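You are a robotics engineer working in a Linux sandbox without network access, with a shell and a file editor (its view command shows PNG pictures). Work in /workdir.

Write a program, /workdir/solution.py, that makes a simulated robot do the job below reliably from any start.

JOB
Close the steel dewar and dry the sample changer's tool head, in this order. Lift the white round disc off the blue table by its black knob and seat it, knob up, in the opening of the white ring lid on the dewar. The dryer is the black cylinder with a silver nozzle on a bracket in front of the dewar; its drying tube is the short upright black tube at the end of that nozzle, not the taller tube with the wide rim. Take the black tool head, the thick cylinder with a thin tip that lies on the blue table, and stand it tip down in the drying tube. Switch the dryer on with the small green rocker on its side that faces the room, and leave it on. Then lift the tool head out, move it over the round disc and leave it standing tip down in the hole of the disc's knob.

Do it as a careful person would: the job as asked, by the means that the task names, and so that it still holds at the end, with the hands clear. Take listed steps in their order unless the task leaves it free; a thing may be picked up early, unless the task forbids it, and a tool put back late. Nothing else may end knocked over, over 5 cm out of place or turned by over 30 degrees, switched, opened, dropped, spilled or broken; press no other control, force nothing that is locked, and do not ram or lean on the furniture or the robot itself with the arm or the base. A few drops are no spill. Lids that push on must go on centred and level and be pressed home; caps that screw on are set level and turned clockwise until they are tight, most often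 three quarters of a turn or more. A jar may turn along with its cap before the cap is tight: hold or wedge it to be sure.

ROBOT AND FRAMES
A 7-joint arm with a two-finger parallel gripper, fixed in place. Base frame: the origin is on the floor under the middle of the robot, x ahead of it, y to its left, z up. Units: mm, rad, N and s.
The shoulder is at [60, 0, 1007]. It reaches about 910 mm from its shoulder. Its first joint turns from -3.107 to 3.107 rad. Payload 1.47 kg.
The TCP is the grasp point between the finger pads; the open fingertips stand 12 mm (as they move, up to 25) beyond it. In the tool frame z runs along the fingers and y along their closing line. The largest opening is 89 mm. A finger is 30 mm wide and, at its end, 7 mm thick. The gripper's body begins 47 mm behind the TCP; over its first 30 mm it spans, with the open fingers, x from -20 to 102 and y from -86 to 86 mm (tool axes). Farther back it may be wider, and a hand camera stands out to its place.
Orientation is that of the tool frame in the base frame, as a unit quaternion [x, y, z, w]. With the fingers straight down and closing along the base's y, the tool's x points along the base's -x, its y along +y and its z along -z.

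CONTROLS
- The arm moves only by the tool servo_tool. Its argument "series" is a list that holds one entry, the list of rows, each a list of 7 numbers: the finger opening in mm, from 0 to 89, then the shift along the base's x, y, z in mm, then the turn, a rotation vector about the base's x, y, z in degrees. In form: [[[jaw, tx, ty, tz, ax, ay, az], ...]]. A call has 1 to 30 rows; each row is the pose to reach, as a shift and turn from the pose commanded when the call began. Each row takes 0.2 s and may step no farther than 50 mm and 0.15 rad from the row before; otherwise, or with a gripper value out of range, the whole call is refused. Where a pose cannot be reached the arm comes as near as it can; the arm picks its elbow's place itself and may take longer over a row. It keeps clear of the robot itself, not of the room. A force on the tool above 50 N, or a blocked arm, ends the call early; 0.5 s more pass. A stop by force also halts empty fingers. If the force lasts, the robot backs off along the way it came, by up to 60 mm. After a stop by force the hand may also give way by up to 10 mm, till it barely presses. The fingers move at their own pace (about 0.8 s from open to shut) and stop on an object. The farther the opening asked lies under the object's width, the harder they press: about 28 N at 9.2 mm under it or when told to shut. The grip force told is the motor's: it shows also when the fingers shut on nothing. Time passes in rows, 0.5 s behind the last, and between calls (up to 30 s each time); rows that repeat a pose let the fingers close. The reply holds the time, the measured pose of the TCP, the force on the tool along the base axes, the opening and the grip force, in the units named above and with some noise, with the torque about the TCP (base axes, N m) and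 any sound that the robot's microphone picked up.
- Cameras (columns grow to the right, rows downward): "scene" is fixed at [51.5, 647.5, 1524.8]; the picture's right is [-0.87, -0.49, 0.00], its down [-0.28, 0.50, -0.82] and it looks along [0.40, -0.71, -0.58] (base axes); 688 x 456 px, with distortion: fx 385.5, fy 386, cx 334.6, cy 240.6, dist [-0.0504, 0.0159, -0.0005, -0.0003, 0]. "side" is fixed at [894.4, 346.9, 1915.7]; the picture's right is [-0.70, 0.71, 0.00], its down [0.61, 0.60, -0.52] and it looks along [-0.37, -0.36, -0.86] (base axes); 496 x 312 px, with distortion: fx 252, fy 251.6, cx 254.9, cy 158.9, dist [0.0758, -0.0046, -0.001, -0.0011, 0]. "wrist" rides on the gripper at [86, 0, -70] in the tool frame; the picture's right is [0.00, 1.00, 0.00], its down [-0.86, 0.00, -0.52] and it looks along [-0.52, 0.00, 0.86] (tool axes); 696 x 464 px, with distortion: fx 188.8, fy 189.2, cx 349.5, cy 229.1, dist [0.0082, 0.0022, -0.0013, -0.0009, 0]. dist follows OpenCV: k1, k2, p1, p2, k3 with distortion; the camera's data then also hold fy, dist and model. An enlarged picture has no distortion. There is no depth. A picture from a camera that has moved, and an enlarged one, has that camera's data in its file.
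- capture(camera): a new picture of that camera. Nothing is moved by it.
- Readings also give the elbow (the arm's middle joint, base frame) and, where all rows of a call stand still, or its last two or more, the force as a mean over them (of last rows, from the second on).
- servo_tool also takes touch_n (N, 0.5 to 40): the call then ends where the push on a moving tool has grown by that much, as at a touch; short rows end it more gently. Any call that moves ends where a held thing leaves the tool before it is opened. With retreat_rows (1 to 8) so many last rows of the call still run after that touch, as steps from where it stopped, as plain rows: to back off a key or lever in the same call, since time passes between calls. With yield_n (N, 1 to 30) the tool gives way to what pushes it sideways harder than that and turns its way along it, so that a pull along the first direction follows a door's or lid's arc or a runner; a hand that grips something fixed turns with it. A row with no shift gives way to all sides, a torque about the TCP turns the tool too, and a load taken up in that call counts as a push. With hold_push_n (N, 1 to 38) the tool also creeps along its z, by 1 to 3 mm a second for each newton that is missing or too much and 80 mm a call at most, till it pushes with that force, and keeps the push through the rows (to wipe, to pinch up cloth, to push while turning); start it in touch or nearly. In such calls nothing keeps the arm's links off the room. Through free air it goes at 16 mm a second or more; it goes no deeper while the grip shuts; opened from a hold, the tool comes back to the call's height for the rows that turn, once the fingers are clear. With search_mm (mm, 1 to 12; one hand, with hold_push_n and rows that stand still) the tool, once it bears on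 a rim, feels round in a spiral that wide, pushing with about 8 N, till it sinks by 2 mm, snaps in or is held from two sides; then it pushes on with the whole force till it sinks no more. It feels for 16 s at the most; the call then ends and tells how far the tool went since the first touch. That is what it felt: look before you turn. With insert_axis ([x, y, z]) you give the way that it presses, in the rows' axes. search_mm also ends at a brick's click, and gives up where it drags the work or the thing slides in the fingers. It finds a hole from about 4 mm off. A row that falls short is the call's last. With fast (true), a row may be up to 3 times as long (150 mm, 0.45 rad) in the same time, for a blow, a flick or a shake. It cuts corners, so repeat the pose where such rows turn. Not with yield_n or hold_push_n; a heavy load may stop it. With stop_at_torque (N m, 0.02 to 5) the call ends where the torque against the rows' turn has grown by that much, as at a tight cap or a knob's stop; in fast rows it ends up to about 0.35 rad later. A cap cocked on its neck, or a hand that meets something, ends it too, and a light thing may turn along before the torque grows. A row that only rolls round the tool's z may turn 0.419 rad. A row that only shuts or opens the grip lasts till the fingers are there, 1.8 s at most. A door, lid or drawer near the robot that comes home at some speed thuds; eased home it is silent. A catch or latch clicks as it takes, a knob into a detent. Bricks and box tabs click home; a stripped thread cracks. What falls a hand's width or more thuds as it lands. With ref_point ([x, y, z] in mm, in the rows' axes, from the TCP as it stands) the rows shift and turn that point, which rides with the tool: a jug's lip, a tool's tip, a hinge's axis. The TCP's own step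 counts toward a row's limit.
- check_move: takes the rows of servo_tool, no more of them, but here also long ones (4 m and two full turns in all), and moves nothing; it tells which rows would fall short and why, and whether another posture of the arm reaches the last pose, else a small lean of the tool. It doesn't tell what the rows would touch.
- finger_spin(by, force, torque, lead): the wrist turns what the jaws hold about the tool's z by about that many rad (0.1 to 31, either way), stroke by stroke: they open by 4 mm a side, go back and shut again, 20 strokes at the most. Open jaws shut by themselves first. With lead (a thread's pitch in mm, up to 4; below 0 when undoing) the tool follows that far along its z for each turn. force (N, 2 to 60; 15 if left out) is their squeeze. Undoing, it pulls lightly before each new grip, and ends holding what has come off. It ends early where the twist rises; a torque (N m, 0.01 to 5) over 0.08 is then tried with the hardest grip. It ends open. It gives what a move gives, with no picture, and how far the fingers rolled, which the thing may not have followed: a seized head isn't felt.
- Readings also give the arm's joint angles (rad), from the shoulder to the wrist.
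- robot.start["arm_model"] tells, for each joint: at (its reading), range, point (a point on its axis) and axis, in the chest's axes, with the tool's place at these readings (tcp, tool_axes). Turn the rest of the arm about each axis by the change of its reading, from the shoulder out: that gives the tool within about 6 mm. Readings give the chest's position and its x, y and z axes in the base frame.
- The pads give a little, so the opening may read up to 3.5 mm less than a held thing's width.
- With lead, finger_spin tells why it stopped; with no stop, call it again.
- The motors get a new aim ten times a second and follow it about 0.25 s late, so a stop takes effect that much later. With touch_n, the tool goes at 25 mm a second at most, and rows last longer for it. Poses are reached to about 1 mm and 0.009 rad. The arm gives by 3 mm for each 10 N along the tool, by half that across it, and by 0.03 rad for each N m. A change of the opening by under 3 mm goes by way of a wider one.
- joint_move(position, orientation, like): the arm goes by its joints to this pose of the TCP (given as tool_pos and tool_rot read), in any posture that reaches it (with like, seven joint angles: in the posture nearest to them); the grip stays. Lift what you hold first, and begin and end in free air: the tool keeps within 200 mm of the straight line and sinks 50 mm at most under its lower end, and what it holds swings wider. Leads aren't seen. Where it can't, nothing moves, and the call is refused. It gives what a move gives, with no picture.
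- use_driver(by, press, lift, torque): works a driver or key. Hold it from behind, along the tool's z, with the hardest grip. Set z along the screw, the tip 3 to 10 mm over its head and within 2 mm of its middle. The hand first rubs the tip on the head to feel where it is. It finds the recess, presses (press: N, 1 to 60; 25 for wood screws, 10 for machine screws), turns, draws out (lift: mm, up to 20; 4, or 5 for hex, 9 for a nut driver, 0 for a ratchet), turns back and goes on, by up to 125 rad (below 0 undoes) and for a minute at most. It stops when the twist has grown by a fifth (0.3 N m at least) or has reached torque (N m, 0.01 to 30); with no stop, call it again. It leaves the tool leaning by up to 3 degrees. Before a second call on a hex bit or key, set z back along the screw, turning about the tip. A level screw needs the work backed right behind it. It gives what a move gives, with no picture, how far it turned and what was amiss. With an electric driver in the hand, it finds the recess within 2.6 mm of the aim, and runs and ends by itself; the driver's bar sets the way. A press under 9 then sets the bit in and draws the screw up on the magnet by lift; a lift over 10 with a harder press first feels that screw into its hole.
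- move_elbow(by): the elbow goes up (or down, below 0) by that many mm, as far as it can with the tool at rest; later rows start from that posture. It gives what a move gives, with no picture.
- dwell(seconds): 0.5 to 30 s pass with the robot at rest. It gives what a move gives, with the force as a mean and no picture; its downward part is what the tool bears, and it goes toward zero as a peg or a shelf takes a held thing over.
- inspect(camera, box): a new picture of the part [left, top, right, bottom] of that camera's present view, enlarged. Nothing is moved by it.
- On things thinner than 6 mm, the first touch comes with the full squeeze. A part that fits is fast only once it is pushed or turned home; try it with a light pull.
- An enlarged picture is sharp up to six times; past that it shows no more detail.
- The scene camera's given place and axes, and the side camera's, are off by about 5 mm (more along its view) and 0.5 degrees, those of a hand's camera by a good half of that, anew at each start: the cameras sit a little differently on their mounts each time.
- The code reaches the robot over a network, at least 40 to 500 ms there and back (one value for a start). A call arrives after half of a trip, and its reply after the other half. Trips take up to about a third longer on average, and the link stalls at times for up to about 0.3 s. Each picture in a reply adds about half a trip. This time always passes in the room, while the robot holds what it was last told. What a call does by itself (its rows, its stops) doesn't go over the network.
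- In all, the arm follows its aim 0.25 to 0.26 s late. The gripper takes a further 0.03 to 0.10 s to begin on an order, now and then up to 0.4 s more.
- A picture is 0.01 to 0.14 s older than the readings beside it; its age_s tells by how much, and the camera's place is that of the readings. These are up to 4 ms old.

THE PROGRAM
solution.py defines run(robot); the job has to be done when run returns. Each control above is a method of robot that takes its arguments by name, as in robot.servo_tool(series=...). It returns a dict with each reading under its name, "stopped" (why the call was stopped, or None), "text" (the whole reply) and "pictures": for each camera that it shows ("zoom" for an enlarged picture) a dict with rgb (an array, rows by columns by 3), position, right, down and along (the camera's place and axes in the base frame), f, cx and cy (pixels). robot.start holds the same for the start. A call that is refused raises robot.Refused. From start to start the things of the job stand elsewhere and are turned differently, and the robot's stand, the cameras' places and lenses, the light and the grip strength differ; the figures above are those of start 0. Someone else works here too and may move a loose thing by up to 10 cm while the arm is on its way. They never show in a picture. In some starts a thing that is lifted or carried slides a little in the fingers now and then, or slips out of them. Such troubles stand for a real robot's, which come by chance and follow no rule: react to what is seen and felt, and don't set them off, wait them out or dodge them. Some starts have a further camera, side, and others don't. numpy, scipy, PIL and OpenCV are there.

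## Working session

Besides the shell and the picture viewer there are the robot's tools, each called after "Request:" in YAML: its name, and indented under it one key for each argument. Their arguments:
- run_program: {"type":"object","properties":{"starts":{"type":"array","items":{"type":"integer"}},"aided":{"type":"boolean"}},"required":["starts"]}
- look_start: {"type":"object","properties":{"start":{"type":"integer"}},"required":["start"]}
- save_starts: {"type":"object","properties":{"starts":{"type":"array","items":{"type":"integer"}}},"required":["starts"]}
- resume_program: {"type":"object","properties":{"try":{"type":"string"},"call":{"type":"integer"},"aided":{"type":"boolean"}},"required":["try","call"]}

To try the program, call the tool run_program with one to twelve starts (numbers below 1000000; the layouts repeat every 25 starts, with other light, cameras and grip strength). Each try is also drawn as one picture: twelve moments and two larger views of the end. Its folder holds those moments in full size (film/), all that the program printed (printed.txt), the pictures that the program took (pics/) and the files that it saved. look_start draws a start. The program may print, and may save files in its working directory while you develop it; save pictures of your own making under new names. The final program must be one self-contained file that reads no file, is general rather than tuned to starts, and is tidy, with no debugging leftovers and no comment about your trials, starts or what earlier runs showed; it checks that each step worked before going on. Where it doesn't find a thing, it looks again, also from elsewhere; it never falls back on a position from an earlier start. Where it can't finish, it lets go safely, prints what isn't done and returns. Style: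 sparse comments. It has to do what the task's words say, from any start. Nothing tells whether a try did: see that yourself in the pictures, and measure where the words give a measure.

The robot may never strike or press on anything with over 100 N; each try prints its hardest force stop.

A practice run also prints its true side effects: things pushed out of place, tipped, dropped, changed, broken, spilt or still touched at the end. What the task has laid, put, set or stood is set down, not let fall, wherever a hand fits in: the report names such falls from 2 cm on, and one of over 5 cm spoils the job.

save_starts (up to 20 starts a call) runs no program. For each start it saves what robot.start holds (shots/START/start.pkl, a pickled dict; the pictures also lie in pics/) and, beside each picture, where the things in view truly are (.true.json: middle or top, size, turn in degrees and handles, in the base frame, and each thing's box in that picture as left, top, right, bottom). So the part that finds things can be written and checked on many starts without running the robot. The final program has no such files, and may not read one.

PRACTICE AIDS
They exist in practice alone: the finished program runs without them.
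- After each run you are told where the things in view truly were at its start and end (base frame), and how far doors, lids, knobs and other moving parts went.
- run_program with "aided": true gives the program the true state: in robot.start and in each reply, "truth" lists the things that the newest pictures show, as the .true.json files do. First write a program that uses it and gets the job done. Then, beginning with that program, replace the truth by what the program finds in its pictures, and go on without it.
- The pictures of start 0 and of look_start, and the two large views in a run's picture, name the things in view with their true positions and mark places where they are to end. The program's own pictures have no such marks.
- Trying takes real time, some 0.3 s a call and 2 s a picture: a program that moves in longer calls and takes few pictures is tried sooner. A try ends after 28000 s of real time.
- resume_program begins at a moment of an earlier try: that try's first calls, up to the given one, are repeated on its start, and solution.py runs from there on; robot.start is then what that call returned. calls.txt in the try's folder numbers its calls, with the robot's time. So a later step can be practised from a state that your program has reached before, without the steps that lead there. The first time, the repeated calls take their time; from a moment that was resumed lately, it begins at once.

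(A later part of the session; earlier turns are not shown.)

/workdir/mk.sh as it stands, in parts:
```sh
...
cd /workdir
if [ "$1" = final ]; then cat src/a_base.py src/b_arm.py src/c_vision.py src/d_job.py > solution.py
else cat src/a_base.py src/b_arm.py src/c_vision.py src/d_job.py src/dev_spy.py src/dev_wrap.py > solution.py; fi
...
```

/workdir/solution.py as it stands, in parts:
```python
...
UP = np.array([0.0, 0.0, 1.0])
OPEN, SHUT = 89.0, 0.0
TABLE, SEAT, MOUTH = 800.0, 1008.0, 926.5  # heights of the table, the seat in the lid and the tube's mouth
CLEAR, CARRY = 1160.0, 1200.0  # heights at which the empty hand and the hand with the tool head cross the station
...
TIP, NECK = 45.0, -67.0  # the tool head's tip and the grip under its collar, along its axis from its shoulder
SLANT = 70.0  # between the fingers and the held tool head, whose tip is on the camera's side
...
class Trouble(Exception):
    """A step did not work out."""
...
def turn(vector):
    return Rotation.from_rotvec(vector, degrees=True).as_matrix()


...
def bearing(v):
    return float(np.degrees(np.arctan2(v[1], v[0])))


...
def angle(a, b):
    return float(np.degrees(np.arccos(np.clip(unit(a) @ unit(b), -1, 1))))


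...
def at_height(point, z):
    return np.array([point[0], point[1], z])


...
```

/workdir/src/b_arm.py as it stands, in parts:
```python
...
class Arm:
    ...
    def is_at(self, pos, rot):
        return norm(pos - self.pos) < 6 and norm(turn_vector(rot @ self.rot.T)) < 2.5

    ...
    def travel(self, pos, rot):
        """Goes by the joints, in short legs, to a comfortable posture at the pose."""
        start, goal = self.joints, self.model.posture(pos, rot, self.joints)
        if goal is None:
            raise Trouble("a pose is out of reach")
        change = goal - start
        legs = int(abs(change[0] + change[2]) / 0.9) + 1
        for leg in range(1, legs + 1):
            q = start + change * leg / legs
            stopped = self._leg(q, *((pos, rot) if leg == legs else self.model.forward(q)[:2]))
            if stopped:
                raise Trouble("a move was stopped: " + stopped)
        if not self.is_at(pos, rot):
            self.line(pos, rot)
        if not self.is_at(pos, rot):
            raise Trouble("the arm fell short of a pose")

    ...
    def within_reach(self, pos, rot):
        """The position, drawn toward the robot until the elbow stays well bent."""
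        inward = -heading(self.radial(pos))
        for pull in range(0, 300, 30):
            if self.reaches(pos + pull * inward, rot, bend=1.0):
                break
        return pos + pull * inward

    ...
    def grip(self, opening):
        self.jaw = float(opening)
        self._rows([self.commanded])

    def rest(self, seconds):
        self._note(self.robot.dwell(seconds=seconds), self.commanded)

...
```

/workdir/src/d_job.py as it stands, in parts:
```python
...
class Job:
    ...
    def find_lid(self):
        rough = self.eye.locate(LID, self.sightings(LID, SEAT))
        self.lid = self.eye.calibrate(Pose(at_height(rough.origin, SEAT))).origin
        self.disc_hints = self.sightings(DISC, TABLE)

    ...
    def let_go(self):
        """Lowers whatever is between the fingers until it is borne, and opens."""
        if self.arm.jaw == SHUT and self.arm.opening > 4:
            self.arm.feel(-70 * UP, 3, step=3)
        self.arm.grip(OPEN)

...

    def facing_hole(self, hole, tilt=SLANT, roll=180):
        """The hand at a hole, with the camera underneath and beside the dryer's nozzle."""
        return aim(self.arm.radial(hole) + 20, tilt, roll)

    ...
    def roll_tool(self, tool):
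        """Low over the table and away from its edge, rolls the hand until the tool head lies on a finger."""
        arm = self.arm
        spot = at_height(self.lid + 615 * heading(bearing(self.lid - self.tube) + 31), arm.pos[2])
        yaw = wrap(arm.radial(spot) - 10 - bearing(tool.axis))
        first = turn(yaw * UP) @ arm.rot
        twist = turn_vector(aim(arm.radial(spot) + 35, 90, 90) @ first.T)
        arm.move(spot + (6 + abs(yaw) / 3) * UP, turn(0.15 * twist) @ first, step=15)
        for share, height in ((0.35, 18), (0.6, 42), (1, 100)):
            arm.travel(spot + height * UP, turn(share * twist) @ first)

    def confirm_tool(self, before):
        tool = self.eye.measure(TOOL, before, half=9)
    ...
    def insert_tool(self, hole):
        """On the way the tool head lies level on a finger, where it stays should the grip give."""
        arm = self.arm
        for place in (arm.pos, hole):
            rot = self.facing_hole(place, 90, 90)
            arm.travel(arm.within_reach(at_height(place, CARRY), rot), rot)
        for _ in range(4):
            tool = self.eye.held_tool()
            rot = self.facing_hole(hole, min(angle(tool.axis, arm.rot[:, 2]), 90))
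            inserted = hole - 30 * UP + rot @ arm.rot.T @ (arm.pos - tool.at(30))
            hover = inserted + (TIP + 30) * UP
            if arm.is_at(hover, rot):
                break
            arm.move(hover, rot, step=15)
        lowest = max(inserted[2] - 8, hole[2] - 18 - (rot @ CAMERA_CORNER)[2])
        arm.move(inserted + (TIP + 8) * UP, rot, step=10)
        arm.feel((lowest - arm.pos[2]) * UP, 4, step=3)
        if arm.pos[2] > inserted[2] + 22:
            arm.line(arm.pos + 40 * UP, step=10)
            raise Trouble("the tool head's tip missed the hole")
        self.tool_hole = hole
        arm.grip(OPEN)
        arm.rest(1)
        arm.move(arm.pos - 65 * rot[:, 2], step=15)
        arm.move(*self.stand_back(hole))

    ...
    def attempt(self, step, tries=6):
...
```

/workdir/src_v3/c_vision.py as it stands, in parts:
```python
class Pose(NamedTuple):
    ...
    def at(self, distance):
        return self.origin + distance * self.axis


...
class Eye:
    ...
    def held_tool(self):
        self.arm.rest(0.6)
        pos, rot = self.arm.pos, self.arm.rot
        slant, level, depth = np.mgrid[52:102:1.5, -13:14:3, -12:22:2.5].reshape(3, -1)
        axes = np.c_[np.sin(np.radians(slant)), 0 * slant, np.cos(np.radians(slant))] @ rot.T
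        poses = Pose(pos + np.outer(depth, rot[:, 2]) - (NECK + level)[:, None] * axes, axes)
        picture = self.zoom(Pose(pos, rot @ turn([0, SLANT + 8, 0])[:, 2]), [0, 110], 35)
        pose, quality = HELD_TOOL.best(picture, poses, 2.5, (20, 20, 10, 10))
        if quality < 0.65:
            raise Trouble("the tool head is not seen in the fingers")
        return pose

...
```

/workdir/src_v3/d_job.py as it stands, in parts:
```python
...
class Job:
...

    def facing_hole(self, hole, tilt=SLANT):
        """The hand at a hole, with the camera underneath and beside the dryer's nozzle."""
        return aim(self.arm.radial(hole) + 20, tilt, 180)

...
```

Request:
run_program:
  starts: [3,19,24,12,22,11]
  aided: true

```text
start 3: the program ran to its end; ended at 121 s after 58 calls; force stops 0; side effects: tool head is still touched; picture: runs/044_start3/film.png
truly, at the start (base frame, mm): round disc middle [284.0, 557.0, 815.0], turned -121.0 degrees; ring lid seat top [493.0, 326.0, 1008.0], turned -45.0 degrees; tool head middle [21.0, 760.0, 825.0], turned -45.0 degrees; drying tube top [593.0, -119.0, 882.0], turned -45.0 degrees; dryer switch middle [456.0, -36.0, 863.0], turned to 12.0 degrees (shut 12.0, open -12.0); disc port top [284.0, 557.0, 786.0], turned -121.0 degrees; ring lid middle [493.0, 326.0, 1005.0], turned -45.0 degrees
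truly, at the end (base frame, mm): round disc middle [284.0, 557.0, 815.0], turned -121.0 degrees; ring lid seat top [493.0, 326.0, 1008.0], turned -45.0 degrees; tool head middle [8.0, 793.0, 1061.0], turned 125.0 degrees; drying tube top [593.0, -119.0, 882.0], turned -45.0 degrees; dryer switch middle [456.0, -36.0, 863.0], turned to 12.0 degrees (shut 12.0, open -12.0); disc port top [284.0, 557.0, 786.0], turned -121.0 degrees; left shutter lamp middle [300.0, 833.0, 885.0], turned -45.0 degrees; left mirror knob middle [373.0, 886.0, 1039.0], turned to 0.0 degrees (shut -150.0, open 150.0); x-ray lamp middle [328.0, 752.0, 885.0], turned -45.0 degrees; right shutter lamp middle [371.0, 688.0, 885.0], turned -45.0 degrees; scan button middle [168.0, 1158.0, 863.0], slid to -0.0 (shut 0.0, open 3.0)
truly, parts that move: dryer switch turns from 12 (shut) to -12 (open) degrees: 12 at the start, 12 to 12 on the way, 12 at the end; yellow cable tag turns from -70 (shut) to 70 (open) degrees: 0 at the start, 0 to 0 on the way, 0 at the end; right mirror knob turns from -150 (shut) to 150 (open) degrees: 40 at the start, 40 to 40 on the way, 40 at the end; left mirror knob turns from -150 (shut) to 150 (open) degrees: 0 at the start, 0 to 0 on the way, 0 at the end; scan button slides from 0 (shut) to 3 (open) mm: -0 at the start, -0 to -0 on the way, -0 at the end
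grip 28.3 (20,9,t25,y13,o29,f28) . . . . . . . . . (32,-22,t16,y9,o28,f9) (37,-33,t4,y10,o32,f27) . . . (37,-34,t4,y10,o32,f26)

start 19: the program ran to its end; ended at 107 s after 59 calls; force stops 0; side effects: tool head is still touched; picture: runs/044_start19/film.png
truly, at the start (base frame, mm): round disc middle [451.0, 119.0, 815.0], turned 174.0 degrees; ring lid seat top [429.0, -268.0, 1008.0], turned -90.0 degrees; tool head middle [402.0, 372.0, 825.0], turned -90.0 degrees; drying tube top [185.0, -654.0, 882.0], turned -90.0 degrees; dryer switch middle [147.0, -498.0, 863.0], turned to 12.0 degrees (shut 12.0, open -12.0); disc port top [451.0, 119.0, 786.0], turned 174.0 degrees; ring lid middle [429.0, -268.0, 1005.0], turned -90.0 degrees; green sample puck middle [495.0, -228.0, 862.0], turned -90.0 degrees; blue sample puck middle [465.0, -334.0, 862.0], turned -90.0 degrees; yellow cable tag middle [431.0, -98.0, 825.0], turned to 0.0 degrees (shut -70.0, open 70.0); small spot lamp middle [648.0, -66.0, 943.0], turned -90.0 degrees
truly, at the end (base frame, mm): round disc middle [451.0, 119.0, 815.0], turned 174.0 degrees; ring lid seat top [429.0, -268.0, 1008.0], turned -90.0 degrees; tool head middle [421.0, 404.0, 1069.0], turned 100.0 degrees; drying tube top [185.0, -654.0, 882.0], turned -90.0 degrees; disc port top [451.0, 119.0, 786.0], turned 174.0 degrees; left shutter lamp middle [652.0, 227.0, 885.0], turned -90.0 degrees; left mirror knob middle [740.0, 212.0, 1039.0], turned to 0.0 degrees (shut -150.0, open 150.0); x-ray lamp middle [614.0, 150.0, 885.0], turned -90.0 degrees; right shutter lamp middle [599.0, 74.0, 885.0], turned -90.0 degrees; scan button middle [788.0, 550.0, 863.0], slid to -0.0 (shut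 0.0, open 3.0)
truly, parts that move: dryer switch turns from 12 (shut) to -12 (open) degrees: 12 at the start, 12 to 12 on the way, 12 at the end; yellow cable tag turns from -70 (shut) to 70 (open) degrees: 0 at the start, 0 to 0 on the way, 0 at the end; right mirror knob turns from -150 (shut) to 150 (open) degrees: 40 at the start, 40 to 40 on the way, 40 at the end; left mirror knob turns from -150 (shut) to 150 (open) degrees: 0 at the start, 0 to 0 on the way, 0 at the end; scan button slides from 0 (shut) to 3 (open) mm: -0 at the start, -0 to -0 on the way, -0 at the end
grip 24.4 (19,10,t25,y12,o29,f24) . . . . . . (29,-28,t8,y28,o24,f20) (28,-32,t5,y29,o23,f19) . . . . . . (29,-32,t5,y30,o23,f18)

start 24: the program ran to its end; ended at 116 s after 59 calls; force stops 0; side effects: tool head is still touched; picture: runs/044_start24/film.png
truly, at the start (base frame, mm): round disc middle [612.0, 239.0, 815.0], turned -111.0 degrees; ring lid seat top [629.0, -168.0, 1008.0], turned -90.0 degrees; tool head middle [602.0, 472.0, 825.0], turned -90.0 degrees; drying tube top [385.0, -554.0, 882.0], turned -90.0 degrees; dryer switch middle [347.0, -398.0, 863.0], turned to 12.0 degrees (shut 12.0, open -12.0); disc port top [612.0, 239.0, 786.0], turned -111.0 degrees; ring lid middle [629.0, -168.0, 1005.0], turned -90.0 degrees
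truly, at the end (base frame, mm): round disc middle [612.0, 239.0, 815.0], turned -111.0 degrees; ring lid seat top [629.0, -168.0, 1008.0], turned -90.0 degrees; tool head middle [631.0, 535.0, 1071.0], turned 75.0 degrees; drying tube top [385.0, -554.0, 882.0], turned -90.0 degrees; dryer switch middle [347.0, -398.0, 863.0], turned to 12.0 degrees (shut 12.0, open -12.0); disc port top [612.0, 239.0, 786.0], turned -111.0 degrees; left shutter lamp middle [852.0, 327.0, 885.0], turned -90.0 degrees; left mirror knob middle [940.0, 312.0, 1039.0], turned to 0.0 degrees (shut -150.0, open 150.0); x-ray lamp middle [814.0, 250.0, 885.0], turned -90.0 degrees; right shutter lamp middle [799.0, 174.0, 885.0], turned -90.0 degrees; scan button middle [988.0, 650.0, 863.0], slid to -0.0 (shut 0.0, open 3.0)
truly, parts that move: dryer switch turns from 12 (shut) to -12 (open) degrees: 12 at the start, 12 to 12 on the way, 12 at the end; cream cable tag turns from -70 (shut) to 70 (open) degrees: -0 at the start, -0 to -0 on the way, -0 at the end; yellow cable tag turns from -70 (shut) to 70 (open) degrees: 0 at the start, 0 to 0 on the way, 0 at the end; right mirror knob turns from -150 (shut) to 150 (open) degrees: 40 at the start, 40 to 40 on the way, 40 at the end; left mirror knob turns from -150 (shut) to 150 (open) degrees: 0 at the start, 0 to 0 on the way, 0 at the end; scan button slides from 0 (shut) to 3 (open) mm: -0 at the start, -0 to -0 on the way, -0 at the end
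grip 28.7 (20,9,t25,y11,o29,f29) . (25,7,t23,y12,o29,f28) (27,3,t19,y11,o29,f28) . . . . . . . (29,1,t16,y11,o29,f28) (27,0,t12,y10,o29,f28) . . (27,-1,t12,y11,o29,f28)

start 12: the program ran to its end; ended at 107 s after 58 calls; force stops 0; side effects: tool head is still touched; picture: runs/044_start12/film.png
truly, at the start (base frame, mm): round disc middle [677.0, 153.0, 815.0], turned -31.0 degrees; ring lid seat top [679.0, -218.0, 1008.0], turned -90.0 degrees; tool head middle [652.0, 422.0, 825.0], turned -90.0 degrees; drying tube top [435.0, -604.0, 882.0], turned -90.0 degrees; disc port top [677.0, 153.0, 786.0], turned -31.0 degrees
truly, at the end (base frame, mm): round disc middle [677.0, 153.0, 815.0], turned -31.0 degrees; ring lid seat top [679.0, -218.0, 1008.0], turned -90.0 degrees; tool head middle [694.0, 505.0, 1090.0], turned 75.0 degrees; drying tube top [435.0, -604.0, 882.0], turned -90.0 degrees; disc port top [677.0, 153.0, 786.0], turned -31.0 degrees; left shutter lamp middle [902.0, 277.0, 885.0], turned -90.0 degrees; left mirror knob middle [990.0, 262.0, 1039.0], turned to 0.0 degrees (shut -150.0, open 150.0); x-ray lamp middle [864.0, 200.0, 885.0], turned -90.0 degrees; right shutter lamp middle [849.0, 123.0, 885.0], turned -90.0 degrees; scan button middle [1038.0, 600.0, 863.0], slid to -0.0 (shut 0.0, open 3.0)
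truly, parts that move: cream cable tag turns from -70 (shut) to 70 (open) degrees: -0 at the start, -0 to -0 on the way, -0 at the end; yellow cable tag turns from -70 (shut) to 70 (open) degrees: 0 at the start, 0 to 0 on the way, 0 at the end; dryer switch turns from 12 (shut) to -12 (open) degrees: 12 at the start, 12 to 12 on the way, 12 at the end; right mirror knob turns from -150 (shut) to 150 (open) degrees: 40 at the start, 40 to 40 on the way, 40 at the end; left mirror knob turns from -150 (shut) to 150 (open) degrees: 0 at the start, 0 to 0 on the way, 0 at the end; scan button slides from 0 (shut) to 3 (open) mm: -0 at the start, -0 to -0 on the way, -0 at the end
grip 28.7 (3,23,t29,y9,o29,f28) (3,23,t33,y12,o29,f28) (4,24,t36,y13,o29,f28) (6,25,t40,y14,o29,f28) . . . (7,28,t52,y18,o29,f27) . . . . . . (12,26,t48,y17,o29,f28) (12,26,t48,y17,o29,f28)

start 22: the program ran to its end; ended at 101 s after 58 calls; force stops 0; side effects: tool head is still touched; picture: runs/044_start22/film.png
truly, at the start (base frame, mm): round disc middle [255.0, 583.0, 815.0], turned -31.0 degrees; ring lid seat top [528.0, 291.0, 1008.0], turned -45.0 degrees; tool head middle [56.0, 724.0, 825.0], turned -45.0 degrees; drying tube top [628.0, -154.0, 882.0], turned -45.0 degrees; dryer switch middle [491.0, -71.0, 863.0], turned to 12.0 degrees (shut 12.0, open -12.0); disc port top [255.0, 583.0, 786.0], turned -31.0 degrees; ring lid middle [528.0, 291.0, 1005.0], turned -45.0 degrees
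truly, at the end (base frame, mm): round disc middle [255.0, 583.0, 815.0], turned -31.0 degrees; ring lid seat top [528.0, 291.0, 1008.0], turned -45.0 degrees; tool head middle [31.0, 793.0, 1074.0], turned 124.0 degrees; drying tube top [628.0, -154.0, 882.0], turned -45.0 degrees; dryer switch middle [491.0, -71.0, 863.0], turned to 12.0 degrees (shut 12.0, open -12.0); disc port top [255.0, 583.0, 786.0], turned -31.0 degrees; left shutter lamp middle [336.0, 798.0, 885.0], turned -45.0 degrees; left mirror knob middle [408.0, 851.0, 1039.0], turned to 0.0 degrees (shut -150.0, open 150.0); x-ray lamp middle [363.0, 717.0, 885.0], turned -45.0 degrees; right shutter lamp middle [406.0, 652.0, 885.0], turned -45.0 degrees; scan button middle [203.0, 1123.0, 863.0], slid to -0.0 (shut 0.0, open 3.0)
truly, parts that move: dryer switch turns from 12 (shut) to -12 (open) degrees: 12 at the start, 12 to 12 on the way, 12 at the end; right mirror knob turns from -150 (shut) to 150 (open) degrees: 40 at the start, 40 to 40 on the way, 40 at the end; left mirror knob turns from -150 (shut) to 150 (open) degrees: 0 at the start, 0 to 0 on the way, 0 at the end; scan button slides from 0 (shut) to 3 (open) mm: -0 at the start, -0 to -0 on the way, -0 at the end; yellow cable tag turns from -70 (shut) to 70 (open) degrees: 0 at the start, 0 to 0 on the way, 0 at the end
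grip 28.9 (18,10,t25,y12,o29,f28) . . . (22,11,t27,y12,o29,f28) . (25,10,t24,y12,o29,f28) . . (26,7,t22,y11,o29,f28) . . . . . (27,5,t19,y12,o29,f28)

start 11: the program ran to its end; ended at 121 s after 59 calls; force stops 0; side effects: tool head is still touched; picture: runs/044_start11/film.png
truly, at the start (base frame, mm): round disc middle [647.0, 237.0, 815.0], turned -177.0 degrees; ring lid seat top [629.0, -168.0, 1008.0], turned -90.0 degrees; tool head middle [602.0, 472.0, 825.0], turned -90.0 degrees; drying tube top [385.0, -554.0, 882.0], turned -90.0 degrees; dryer switch middle [347.0, -398.0, 863.0], turned to 12.0 degrees (shut 12.0, open -12.0); disc port top [647.0, 237.0, 786.0], turned -177.0 degrees; ring lid middle [629.0, -168.0, 1005.0], turned -90.0 degrees
truly, at the end (base frame, mm): round disc middle [647.0, 237.0, 815.0], turned -177.0 degrees; ring lid seat top [629.0, -168.0, 1008.0], turned -90.0 degrees; tool head middle [634.0, 540.0, 1075.0], turned 75.0 degrees; drying tube top [385.0, -554.0, 882.0], turned -90.0 degrees; disc port top [647.0, 237.0, 786.0], turned -177.0 degrees; left shutter lamp middle [852.0, 327.0, 885.0], turned -90.0 degrees; left mirror knob middle [940.0, 312.0, 1039.0], turned to 0.0 degrees (shut -150.0, open 150.0); x-ray lamp middle [814.0, 250.0, 885.0], turned -90.0 degrees; right shutter lamp middle [799.0, 174.0, 885.0], turned -90.0 degrees
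truly, parts that move: dryer switch turns from 12 (shut) to -12 (open) degrees: 12 at the start, 12 to 12 on the way, 12 at the end; cream cable tag turns from -70 (shut) to 70 (open) degrees: -0 at the start, -0 to -0 on the way, -0 at the end; yellow cable tag turns from -70 (shut) to 70 (open) degrees: 0 at the start, 0 to 0 on the way, 0 at the end; right mirror knob turns from -150 (shut) to 150 (open) degrees: 40 at the start, 40 to 40 on the way, 40 at the end; left mirror knob turns from -150 (shut) to 150 (open) degrees: 0 at the start, 0 to 0 on the way, 0 at the end; scan button slides from 0 (shut) to 3 (open) mm: -0 at the start, -0 to -0 on the way, -0 at the end
grip 28.3 (19,10,t25,y12,o29,f28) . (22,12,t31,y12,o29,f28) . . . . . . . . (25,6,t24,y11,o29,f28) . . . (25,6,t24,y12,o29,f28)
```

```bash
cd /workdir; cat src/exp14.py; python3 - <<'E'
def sub(f,a,b):
    s=open(f).read(); assert s.count(a)==1,(f,a,s.count(a)); open(f,'w').write(s.replace(a,b))
D='src/d_job.py'; B='src/b_arm.py'; C='src/c_vision.py'
sub(D,'''        """On the way the tool head lies level on a finger, where it stays should the grip give."""
        arm = self.arm
        for place in (arm.pos, hole):
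            rot = self.facing_hole(place, 90, 90)
            arm.travel(arm.within_reach(at_height(place, CARRY), rot), rot)
''','''        """On the way the fingers point a little upward: should the grip give, the collar rests on them."""
        arm = self.arm
        for place in (arm.pos + 15 * UP, at_height(arm.pos, CARRY), at_height(hole, CARRY), hole + 160 * UP):
            rot = self.facing_hole(place, 95)
            arm.travel(arm.within_reach(place, rot), rot)
''')
sub(D,'''tilt=SLANT, roll=180):''','''tilt=SLANT):''')
sub(D,'''+ 20, tilt, roll)''','''+ 20, tilt, 180)''')
sub(D,'''@ first, step=15)
''','''@ first, step=15)
        if (self.eye.held_tool().at(NECK) - arm.pos) @ arm.rot[:, 2] > 13:
            self.let_go()
            raise Trouble("the tool head slid toward the fingertips")
''')
sub(B,'''        """Goes by the joints, in short legs, to a comfortable posture at the pose."""
''','''        """Goes by the joints, in short legs, to a comfortable posture at the pose."""
        if self.is_at(pos, rot):
            return
''')
sub(C,'''np.mgrid[52:102:1.5, -13:14:3, -12:22:2.5]''','''np.mgrid[40:110:2, -21:22:3, -38:27:2.5]''')
E
cat > src/exp17.py <<'E'

SAVE_PICS = True
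def _run(robot):
    job = Job(robot); arm = job.arm; eye = job.eye
    job.find_lid()
    job.along_table = bearing(job.disc_hints[0].origin - job.lid)
    job.along_table = 90 + 45 * round((job.along_table - 90) / 45)
    job.tube = at_height(job.lid + turn((job.along_table - 90) * UP) @ [-244, -386, 0], MOUTH)
    job.attempt(job.take_lying_tool)
    def look():
        robot.tag = 'held'
        o = robot.capture(camera='wrist')
        t = {t['name']: t for t in o['truth']}.get('tool head')
        print('(%.0f,%.0f,t%d,o%.0f)' % (*((np.array(t['centre']) - arm.pos) @ arm.rot)[[0, 2]], t['tilt'], arm.opening) if t else '?', end=' ')
        try: p = eye.held_tool(); print('seen', np.round(((p.at(-47) - arm.pos) @ arm.rot)), 'slant %.0f' % angle(p.axis, arm.rot[:, 2]))
        except Trouble as e: print(e)
    p = at_height(arm.pos, 960)
    arm.travel(p, job.facing_hole(p, 95)); look()
    for tilt in (95, 110, 125):
        arm.travel(at_height(p, 1050), job.facing_hole(p, tilt))
        arm.grip(33); arm.rest(1); arm.grip(SHUT)
        arm.travel(at_height(p, 1050), job.facing_hole(p, 95)); look()
E
sh mk.sh dev; cat src/exp17.py >> solution.py
```

```text
def _run(robot):
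    job = Job(robot); arm = job.arm
    p = np.array([575., 490., 1000.])
    az = arm.radial(p) - 25
    arm.go(p, aim(az, 60, 180))
    for t in (60, 70, 80, 90):
        arm.move(at_height(p, 950), aim(az, t, 180))
        s = arm.feel(-80 * UP, 2, step=2)
        arm.rest(0.6)
        print(t, s, np.round(arm.pos, 1), round(angle(arm.rot[:, 2], -UP), 1), arm.state['mean force'], arm.state['ft_torque'], np.round(arm.joints, 2))
        arm.move(at_height(p, 950))
    print(robot.inspect(camera='scene', box=[50, 150, 400, 400])['text'][:10])
944 solution.py
```

Request:
run_program:
  starts: [13,15]
  aided: true

```text
start 13: the program ran to its end; ended at 118 s after 58 calls; force stops 0; side effects: tool head is still touched; picture: runs/045_start13/film.png
truly, at the start (base frame, mm): round disc middle [605.0, 170.0, 815.0], turned -171.0 degrees; ring lid seat top [629.0, -218.0, 1008.0], turned -90.0 degrees; tool head middle [602.0, 422.0, 825.0], turned -90.0 degrees; drying tube top [385.0, -604.0, 882.0], turned -90.0 degrees; disc port top [605.0, 170.0, 786.0], turned -171.0 degrees; ring lid middle [629.0, -218.0, 1005.0], turned -90.0 degrees
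truly, at the end (base frame, mm): round disc middle [605.0, 170.0, 815.0], turned -171.0 degrees; ring lid seat top [629.0, -218.0, 1008.0], turned -90.0 degrees; tool head middle [636.0, 384.0, 1008.0], turned 67.0 degrees; drying tube top [385.0, -604.0, 882.0], turned -90.0 degrees; disc port top [605.0, 170.0, 786.0], turned -171.0 degrees; left shutter lamp middle [852.0, 277.0, 885.0], turned -90.0 degrees; x-ray lamp middle [814.0, 200.0, 885.0], turned -90.0 degrees; left mirror knob middle [940.0, 262.0, 1039.0], turned to 0.0 degrees (shut -150.0, open 150.0); right shutter lamp middle [799.0, 124.0, 885.0], turned -90.0 degrees; scan button middle [988.0, 600.0, 863.0], slid to -0.0 (shut 0.0, open 3.0); spot lamp lead middle [799.0, 9.0, 883.0]
truly, parts that move: yellow cable tag turns from -70 (shut) to 70 (open) degrees: 0 at the start, 0 to 0 on the way, 0 at the end; dryer switch turns from 12 (shut) to -12 (open) degrees: 12 at the start, 12 to 12 on the way, 12 at the end; right mirror knob turns from -150 (shut) to 150 (open) degrees: 40 at the start, 40 to 40 on the way, 40 at the end; left mirror knob turns from -150 (shut) to 150 (open) degrees: 0 at the start, 0 to 0 on the way, 0 at the end; scan button slides from 0 (shut) to 3 (open) mm: -0 at the start, -0 to -0 on the way, -0 at the end
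(19,11,t25,o29) seen [18. -0. 13.] slant 69
(41,-18,t1,o39) seen [ 42.   0. -15.] slant 97
(41,-18,t1,o39) seen [ 42.  -0. -15.] slant 97
(40,-18,t1,o39) seen [ 42.  -0. -14.] slant 97

start 15: the program ran to its end; ended at 165 s after 79 calls; force stops 0; side effects: tool head is still touched; picture: runs/045_start15/film.png
truly, at the start (base frame, mm): round disc middle [219.0, 515.0, 815.0], turned -140.0 degrees; ring lid seat top [493.0, 255.0, 1008.0], turned -45.0 degrees; tool head middle [21.0, 689.0, 825.0], turned -45.0 degrees; drying tube top [593.0, -190.0, 882.0], turned -45.0 degrees; dryer switch middle [456.0, -106.0, 863.0], turned to 12.0 degrees (shut 12.0, open -12.0); disc port top [219.0, 515.0, 786.0], turned -140.0 degrees; ring lid middle [493.0, 255.0, 1005.0], turned -45.0 degrees
truly, at the end (base frame, mm): round disc middle [219.0, 515.0, 815.0], turned -140.0 degrees; ring lid seat top [493.0, 255.0, 1008.0], turned -45.0 degrees; tool head middle [79.0, 669.0, 1007.0], turned 106.0 degrees; drying tube top [593.0, -190.0, 882.0], turned -45.0 degrees; dryer switch middle [456.0, -106.0, 863.0], turned to 12.0 degrees (shut 12.0, open -12.0); disc port top [219.0, 515.0, 786.0], turned -140.0 degrees; left shutter lamp middle [300.0, 763.0, 885.0], turned -45.0 degrees; x-ray lamp middle [328.0, 681.0, 885.0], turned -45.0 degrees; left mirror knob middle [373.0, 815.0, 1039.0], turned to 0.0 degrees (shut -150.0, open 150.0); right shutter lamp middle [371.0, 617.0, 885.0], turned -45.0 degrees; scan button middle [168.0, 1088.0, 863.0], slid to -0.0 (shut 0.0, open 3.0)
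truly, parts that move: dryer switch turns from 12 (shut) to -12 (open) degrees: 12 at the start, 12 to 12 on the way, 12 at the end; right mirror knob turns from -150 (shut) to 150 (open) degrees: 40 at the start, 40 to 40 on the way, 40 at the end; left mirror knob turns from -150 (shut) to 150 (open) degrees: 0 at the start, 0 to 0 on the way, 0 at the end; scan button slides from 0 (shut) to 3 (open) mm: -0 at the start, -0 to -0 on the way, -0 at the end; right shutter button slides from 0 (shut) to 3 (open) mm: -0 at the start, -0 to -0 on the way, -0 at the end
take lying tool: the tool head slid toward the fingertips
(20,9,t23,o29) seen [18.  0. 12.] slant 71
(29,-6,t5,o29) seen [29.  0. -2.] slant 92
(29,-25,t4,o34) seen [ 29.   0. -21.] slant 92
(40,-36,t1,o34) the tool head is not seen in the fingers
```

```bash
cd /workdir && ls && cat mk.sh && wc -l src/*.py && cat src/a_base.py src/b_arm.py
```

```text
armconst.py
cal.pkl
dev.py
grips.py
haz.py
haz2.py
kin.py
layouts.py
lib0.py
logs.py
main.py
main_tube.py
meas.py
mk.sh
mk_aided.sh
mk_exp.sh
montage.py
pics
rep.py
runs
seat.py
sh.py
shots
slide.py
solution.py
src
src_v1
src_v2
src_v3
start0
t1.py
t10.py
t11.py
t12.py
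t13.py
t14.py
t15.py
t16.py
t17.py
t18.py
t19.py
t2.py
t20.py
t21.py
t22.py
t23.py
t24.py
t25.py
t3.py
t30.py
t31.py
t32.py
t33.py
t34.py
t35.py
t4.py
t5.py
t6.py
t7.py
t8.py
t9.py
tools_list.py
tr.py
v
# sh mk.sh dev | final
cd /workdir
if [ "$1" = final ]; then cat src/a_base.py src/b_arm.py src/c_vision.py src/d_job.py > solution.py
else cat src/a_base.py src/b_arm.py src/c_vision.py src/d_job.py src/dev_spy.py src/dev_wrap.py > solution.py; fi
python3 -c "import ast;ast.parse(open('/workdir/solution.py').read())" && wc -l solution.py
   82 src/a_base.py
  135 src/aided_main.py
  197 src/b_arm.py
  282 src/c_vision.py
  316 src/d_job.py
   33 src/dev_spy.py
   34 src/dev_wrap.py
   18 src/exp10.py
   35 src/exp11.py
   27 src/exp12.py
   41 src/exp13.py
   13 src/exp14.py
   30 src/exp15.py
   32 src/exp16.py
   22 src/exp17.py
   26 src/exp2.py
   31 src/exp3.py
   22 src/exp4.py
   15 src/exp5.py
   20 src/exp6.py
   21 src/exp7.py
   32 src/exp8.py
   32 src/exp9.py
   36 src/exp_main.py
 1532 total
"""Close the dewar, dry the tool head and stand it in the disc. Units: mm, degrees, N."""
from copy import copy
from itertools import cycle
from typing import NamedTuple

import cv2
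import numpy as np
from scipy.ndimage import gaussian_filter1d
from scipy.optimize import least_squares
from scipy.spatial.transform import Rotation

UP = np.array([0.0, 0.0, 1.0])
OPEN, SHUT = 89.0, 0.0
TABLE, SEAT, MOUTH = 800.0, 1008.0, 926.5  # heights of the table, the seat in the lid and the tube's mouth
CLEAR, CARRY = 1160.0, 1200.0  # heights at which the empty hand and the hand with the tool head cross the station
DISC_TOP, KNOB_TOP = 8.0, 31.0  # above the disc's underside
KNOB_GRIP = 68.5  # a smaller opening means that the fingers have left the knob's foot
TIP, NECK = 45.0, -67.0  # the tool head's tip and the grip under its collar, along its axis from its shoulder
SLANT = 70.0  # between the fingers and the held tool head, whose tip is on the camera's side
CAMERA_CORNER = np.array([108.0, 0.0, -85.0])  # in the tool frame


class Trouble(Exception):
    """A step did not work out."""


def unit(v):
    v = np.asarray(v, float)
    return v / np.linalg.norm(v, axis=-1, keepdims=True)


def norm(v):
    return float(np.linalg.norm(v))


def dot(a, b):
    return (a * b).sum(-1)


def turn(vector):
    return Rotation.from_rotvec(vector, degrees=True).as_matrix()


def turn_vector(matrix):
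    return Rotation.from_matrix(matrix).as_rotvec(degrees=True)


def bearing(v):
    return float(np.degrees(np.arctan2(v[1], v[0])))


def heading(azimuth):
    return turn(azimuth * UP)[:, 0]


def angle(a, b):
    return float(np.degrees(np.arccos(np.clip(unit(a) @ unit(b), -1, 1))))


def wrap(degrees):
    return (degrees + 180) % 360 - 180


def swing(a, b):
    """The shortest rotation that takes direction a to direction b."""
    axis = np.cross(a, b)
    return turn(unit(axis) * angle(a, b)) if norm(axis) > 1e-9 else np.eye(3)


def aim(azimuth, tilt, roll=0.0):
    """Fingers tilted from straight down toward the azimuth; unrolled, the camera is on top."""
    return turn(azimuth * UP) @ turn([0, -tilt, 0]) @ np.diag([1.0, -1.0, -1.0]) @ turn(roll * UP)


def at_height(point, z):
    return np.array([point[0], point[1], z])


def fingertip(opening):
    """How far the fingertips stand beyond the TCP."""
    return float(np.interp(opening, [0, 28, 57, 72, 80, 89], [24.4, 25, 21.9, 18.1, 15.7, 12.4]))


class Kinematics:
    def __init__(self, start):
        model = start["arm_model"]
        chest, origin = np.array(start["chest axes"]).T, np.array(start["chest position"])
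        self.zero = np.array(model["at"])
        self.low, self.high = np.array(model["range"]).T
        self.low[5] = -0.1  # the wrist bends one way only, so it never has to flip over
        self.points = np.array(model["point"]) @ chest.T + origin
        self.axes = unit(np.array(model["axis"]) @ chest.T)
        self.tcp = chest @ model["tcp"] + origin
        self.rot = Rotation.from_matrix(chest @ np.array(model["tool_axes"]).T).as_matrix()
        self.shoulder = self.points[0]

    def forward(self, q):
        steps = Rotation.from_rotvec(self.axes * (q - self.zero)[:, None]).as_matrix()
        rot, shift, points, axes = np.eye(3), np.zeros(3), [], []
        for point, axis, step in zip(self.points, self.axes, steps):
            points.append(rot @ point + shift)
            axes.append(rot @ axis)
            shift = shift + rot @ (point - step @ point)
            rot = rot @ step
        return rot @ self.tcp + shift, rot @ self.rot, np.array(points), np.array(axes)

    def _strain(self, q):
        """Residuals that favour an upright elbow, a plain wrist and room to the joints' ends."""
        room = np.minimum(q - self.low, self.high - q)
        stretch = max(0.0, 1.0 - q[3])
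        return np.r_[q[2], 0.35 * q[4], 3 * np.maximum(0, 0.4 - room), 3 * stretch]

    def posture(self, pos, rot, near):
        """The most comfortable joint angles for a pose, or None."""
        def residuals(q):
            p, r = self.forward(q)[:2]
            return np.r_[p - pos, 4 * turn_vector(r @ rot.T), self._strain(q)]

        azimuth = np.radians(bearing(pos - self.shoulder))
        best, least = None, np.inf
        for wrist in ((0, 0.9, 0), (0, 0.9, 2.2), (0, 0.9, -2.2), (2, 0.6, 0)):
            seed = np.clip([azimuth, 0.3, 0, 1.6, *wrist], self.low + 0.1, self.high - 0.1)
            fit = least_squares(residuals, seed, bounds=(self.low, self.high), max_nfev=40, ftol=1e-4)
            cost = norm(fit.fun[6:]) ** 2 + 0.002 * norm(fit.x - near) ** 2
            if norm(fit.fun[:6]) < 1.5 and cost < least:
                best, least = fit.x, cost
        return best


class Arm:
    def __init__(self, robot):
        self.robot = robot
        self.state = robot.start
        self.model = Kinematics(robot.start)
        self.jaw = OPEN
        self.heard = ""
        self.commanded = self.pos, self.rot

    @property
    def pos(self):
        return np.array(self.state["tool_pos"], float)

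    @property
    def rot(self):
        return Rotation.from_quat(self.state["tool_rot"]).as_matrix()

    @property
    def joints(self):
        return np.array(self.state["joint angles"], float)

    @property
    def opening(self):
        return self.state["opening"]

    @property
    def holding(self):
        return self.jaw == SHUT and 20 < self.opening < 76

    def radial(self, point):
        return bearing(point - self.model.shoulder)

    def _note(self, reply, commanded):
        self.state = reply
        followed = not reply["stopped"] and self.is_at(*commanded)
        self.commanded = commanded if followed else (self.pos, self.rot)
        self.heard += " ".join(line for line in reply["text"].splitlines() if line.startswith("heard"))
        return reply["stopped"]

    def _rows(self, poses, **options):
        """Passes through the poses, one a row. Returns why it stopped early, or None."""
        for first in range(0, len(poses), 30):
            part, (pos, rot) = poses[first:first + 30], self.commanded
            rows = [[self.jaw, *(p - pos), *turn_vector(r @ rot.T)] for p, r in part]
            stopped = self._note(self.robot.servo_tool(series=[np.round(rows, 4).tolist()], **options), part[-1])
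            if stopped:
                return stopped
        return None

    def line(self, pos, rot=None, step=25.0, touch=None):
        """Moves the TCP straight to a pose. Returns why it stopped early, or None."""
        start, first = self.commanded
        twist = np.zeros(3) if rot is None else turn_vector(rot @ first.T)
        count = int(max(norm(pos - start) / step, norm(twist) / 5)) + 1
        poses = [(start + (pos - start) * k, turn(twist * k) @ first) for k in np.arange(1, count + 1) / count]
        return self._rows(poses, **({"touch_n": touch} if touch else {}))

    def move(self, pos, rot=None, step=25.0):
        """A straight move through free air that has to arrive."""
        rot = self.commanded[1] if rot is None else rot
        stopped = self.line(pos, rot, step)
        if stopped:
            raise Trouble("a move was stopped: " + stopped)
        if not self.is_at(pos, rot):
            self.travel(pos, rot)

    def feel(self, shift, force, step=2.0):
        """Moves slowly by the shift, or until a touch. Returns whether it touched."""
        return bool(self.line(self.commanded[0] + shift, step=step, touch=force))

    def settle(self):
        """Presses lightly and feels round until what it holds sinks into place."""
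        self._rows([self.commanded] * 3, hold_push_n=8, search_mm=4)
        self.commanded = self.pos, self.rot

    def is_at(self, pos, rot):
        return norm(pos - self.pos) < 6 and norm(turn_vector(rot @ self.rot.T)) < 2.5

    def _leg(self, q, pos, rot):
        quaternion = Rotation.from_matrix(rot).as_quat()
        try:
            reply = self.robot.joint_move(position=pos.tolist(), orientation=quaternion.tolist(), like=q.tolist())
        except self.robot.Refused:
            count = int(np.abs(q - self.joints).sum() / 0.06) + 2
            poses = [self.model.forward(k)[:2] for k in np.linspace(self.joints, q, count)[1:]]
            if min(p[2] for p, _ in poses) < min(self.pos[2], pos[2]) - 50:
                raise Trouble("there is no clear way to a pose") from None
            return self._rows(poses)
        return self._note(reply, (pos, rot))

    def travel(self, pos, rot):
        """Goes by the joints, in short legs, to a comfortable posture at the pose."""
        if self.is_at(pos, rot):
            return
        start, goal = self.joints, self.model.posture(pos, rot, self.joints)
        if goal is None:
            raise Trouble("a pose is out of reach")
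        change = goal - start
        legs = int(abs(change[0] + change[2]) / 0.9) + 1
        for leg in range(1, legs + 1):
            q = start + change * leg / legs
            stopped = self._leg(q, *((pos, rot) if leg == legs else self.model.forward(q)[:2]))
            if stopped:
                raise Trouble("a move was stopped: " + stopped)
        if not self.is_at(pos, rot):
            self.line(pos, rot)
        if not self.is_at(pos, rot):
            raise Trouble("the arm fell short of a pose")

    def go(self, pos, rot, height=CLEAR):
        """Goes up, across over the furniture, and down."""
        if self.pos[2] < height - 50:
            self.move(self.within_reach(at_height(self.pos, height), self.rot))
        if pos[2] < height - 50:
            self.travel(self.within_reach(at_height(pos, height), rot), rot)
            self.move(pos, rot)
        else:
            self.travel(pos, rot)

    def reaches(self, pos, rot, bend=0.7):
        q = self.model.posture(pos, rot, self.joints)
        return q is not None and q[3] > bend

    def within_reach(self, pos, rot):
        """The position, drawn toward the robot until the elbow stays well bent."""
        inward = -heading(self.radial(pos))
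        for pull in range(0, 300, 30):
            if self.reaches(pos + pull * inward, rot, bend=1.0):
                break
        return pos + pull * inward

    def leaned(self, pos, rot):
        """The orientation, leaned outward no more than it takes to reach the position."""
        for lean in range(20):
            leaned = swing(-UP, aim(self.radial(pos), lean)[:, 2]) @ rot
            if self.reaches(pos, leaned):
                return leaned
        raise Trouble("a pose is out of reach")

    def grip(self, opening):
        self.jaw = float(opening)
        self._rows([self.commanded])

    def rest(self, seconds):
        self._note(self.robot.dwell(seconds=seconds), self.commanded)

    def weight(self):
        self.rest(0.8)
        return -self.state["mean force"][2]
```

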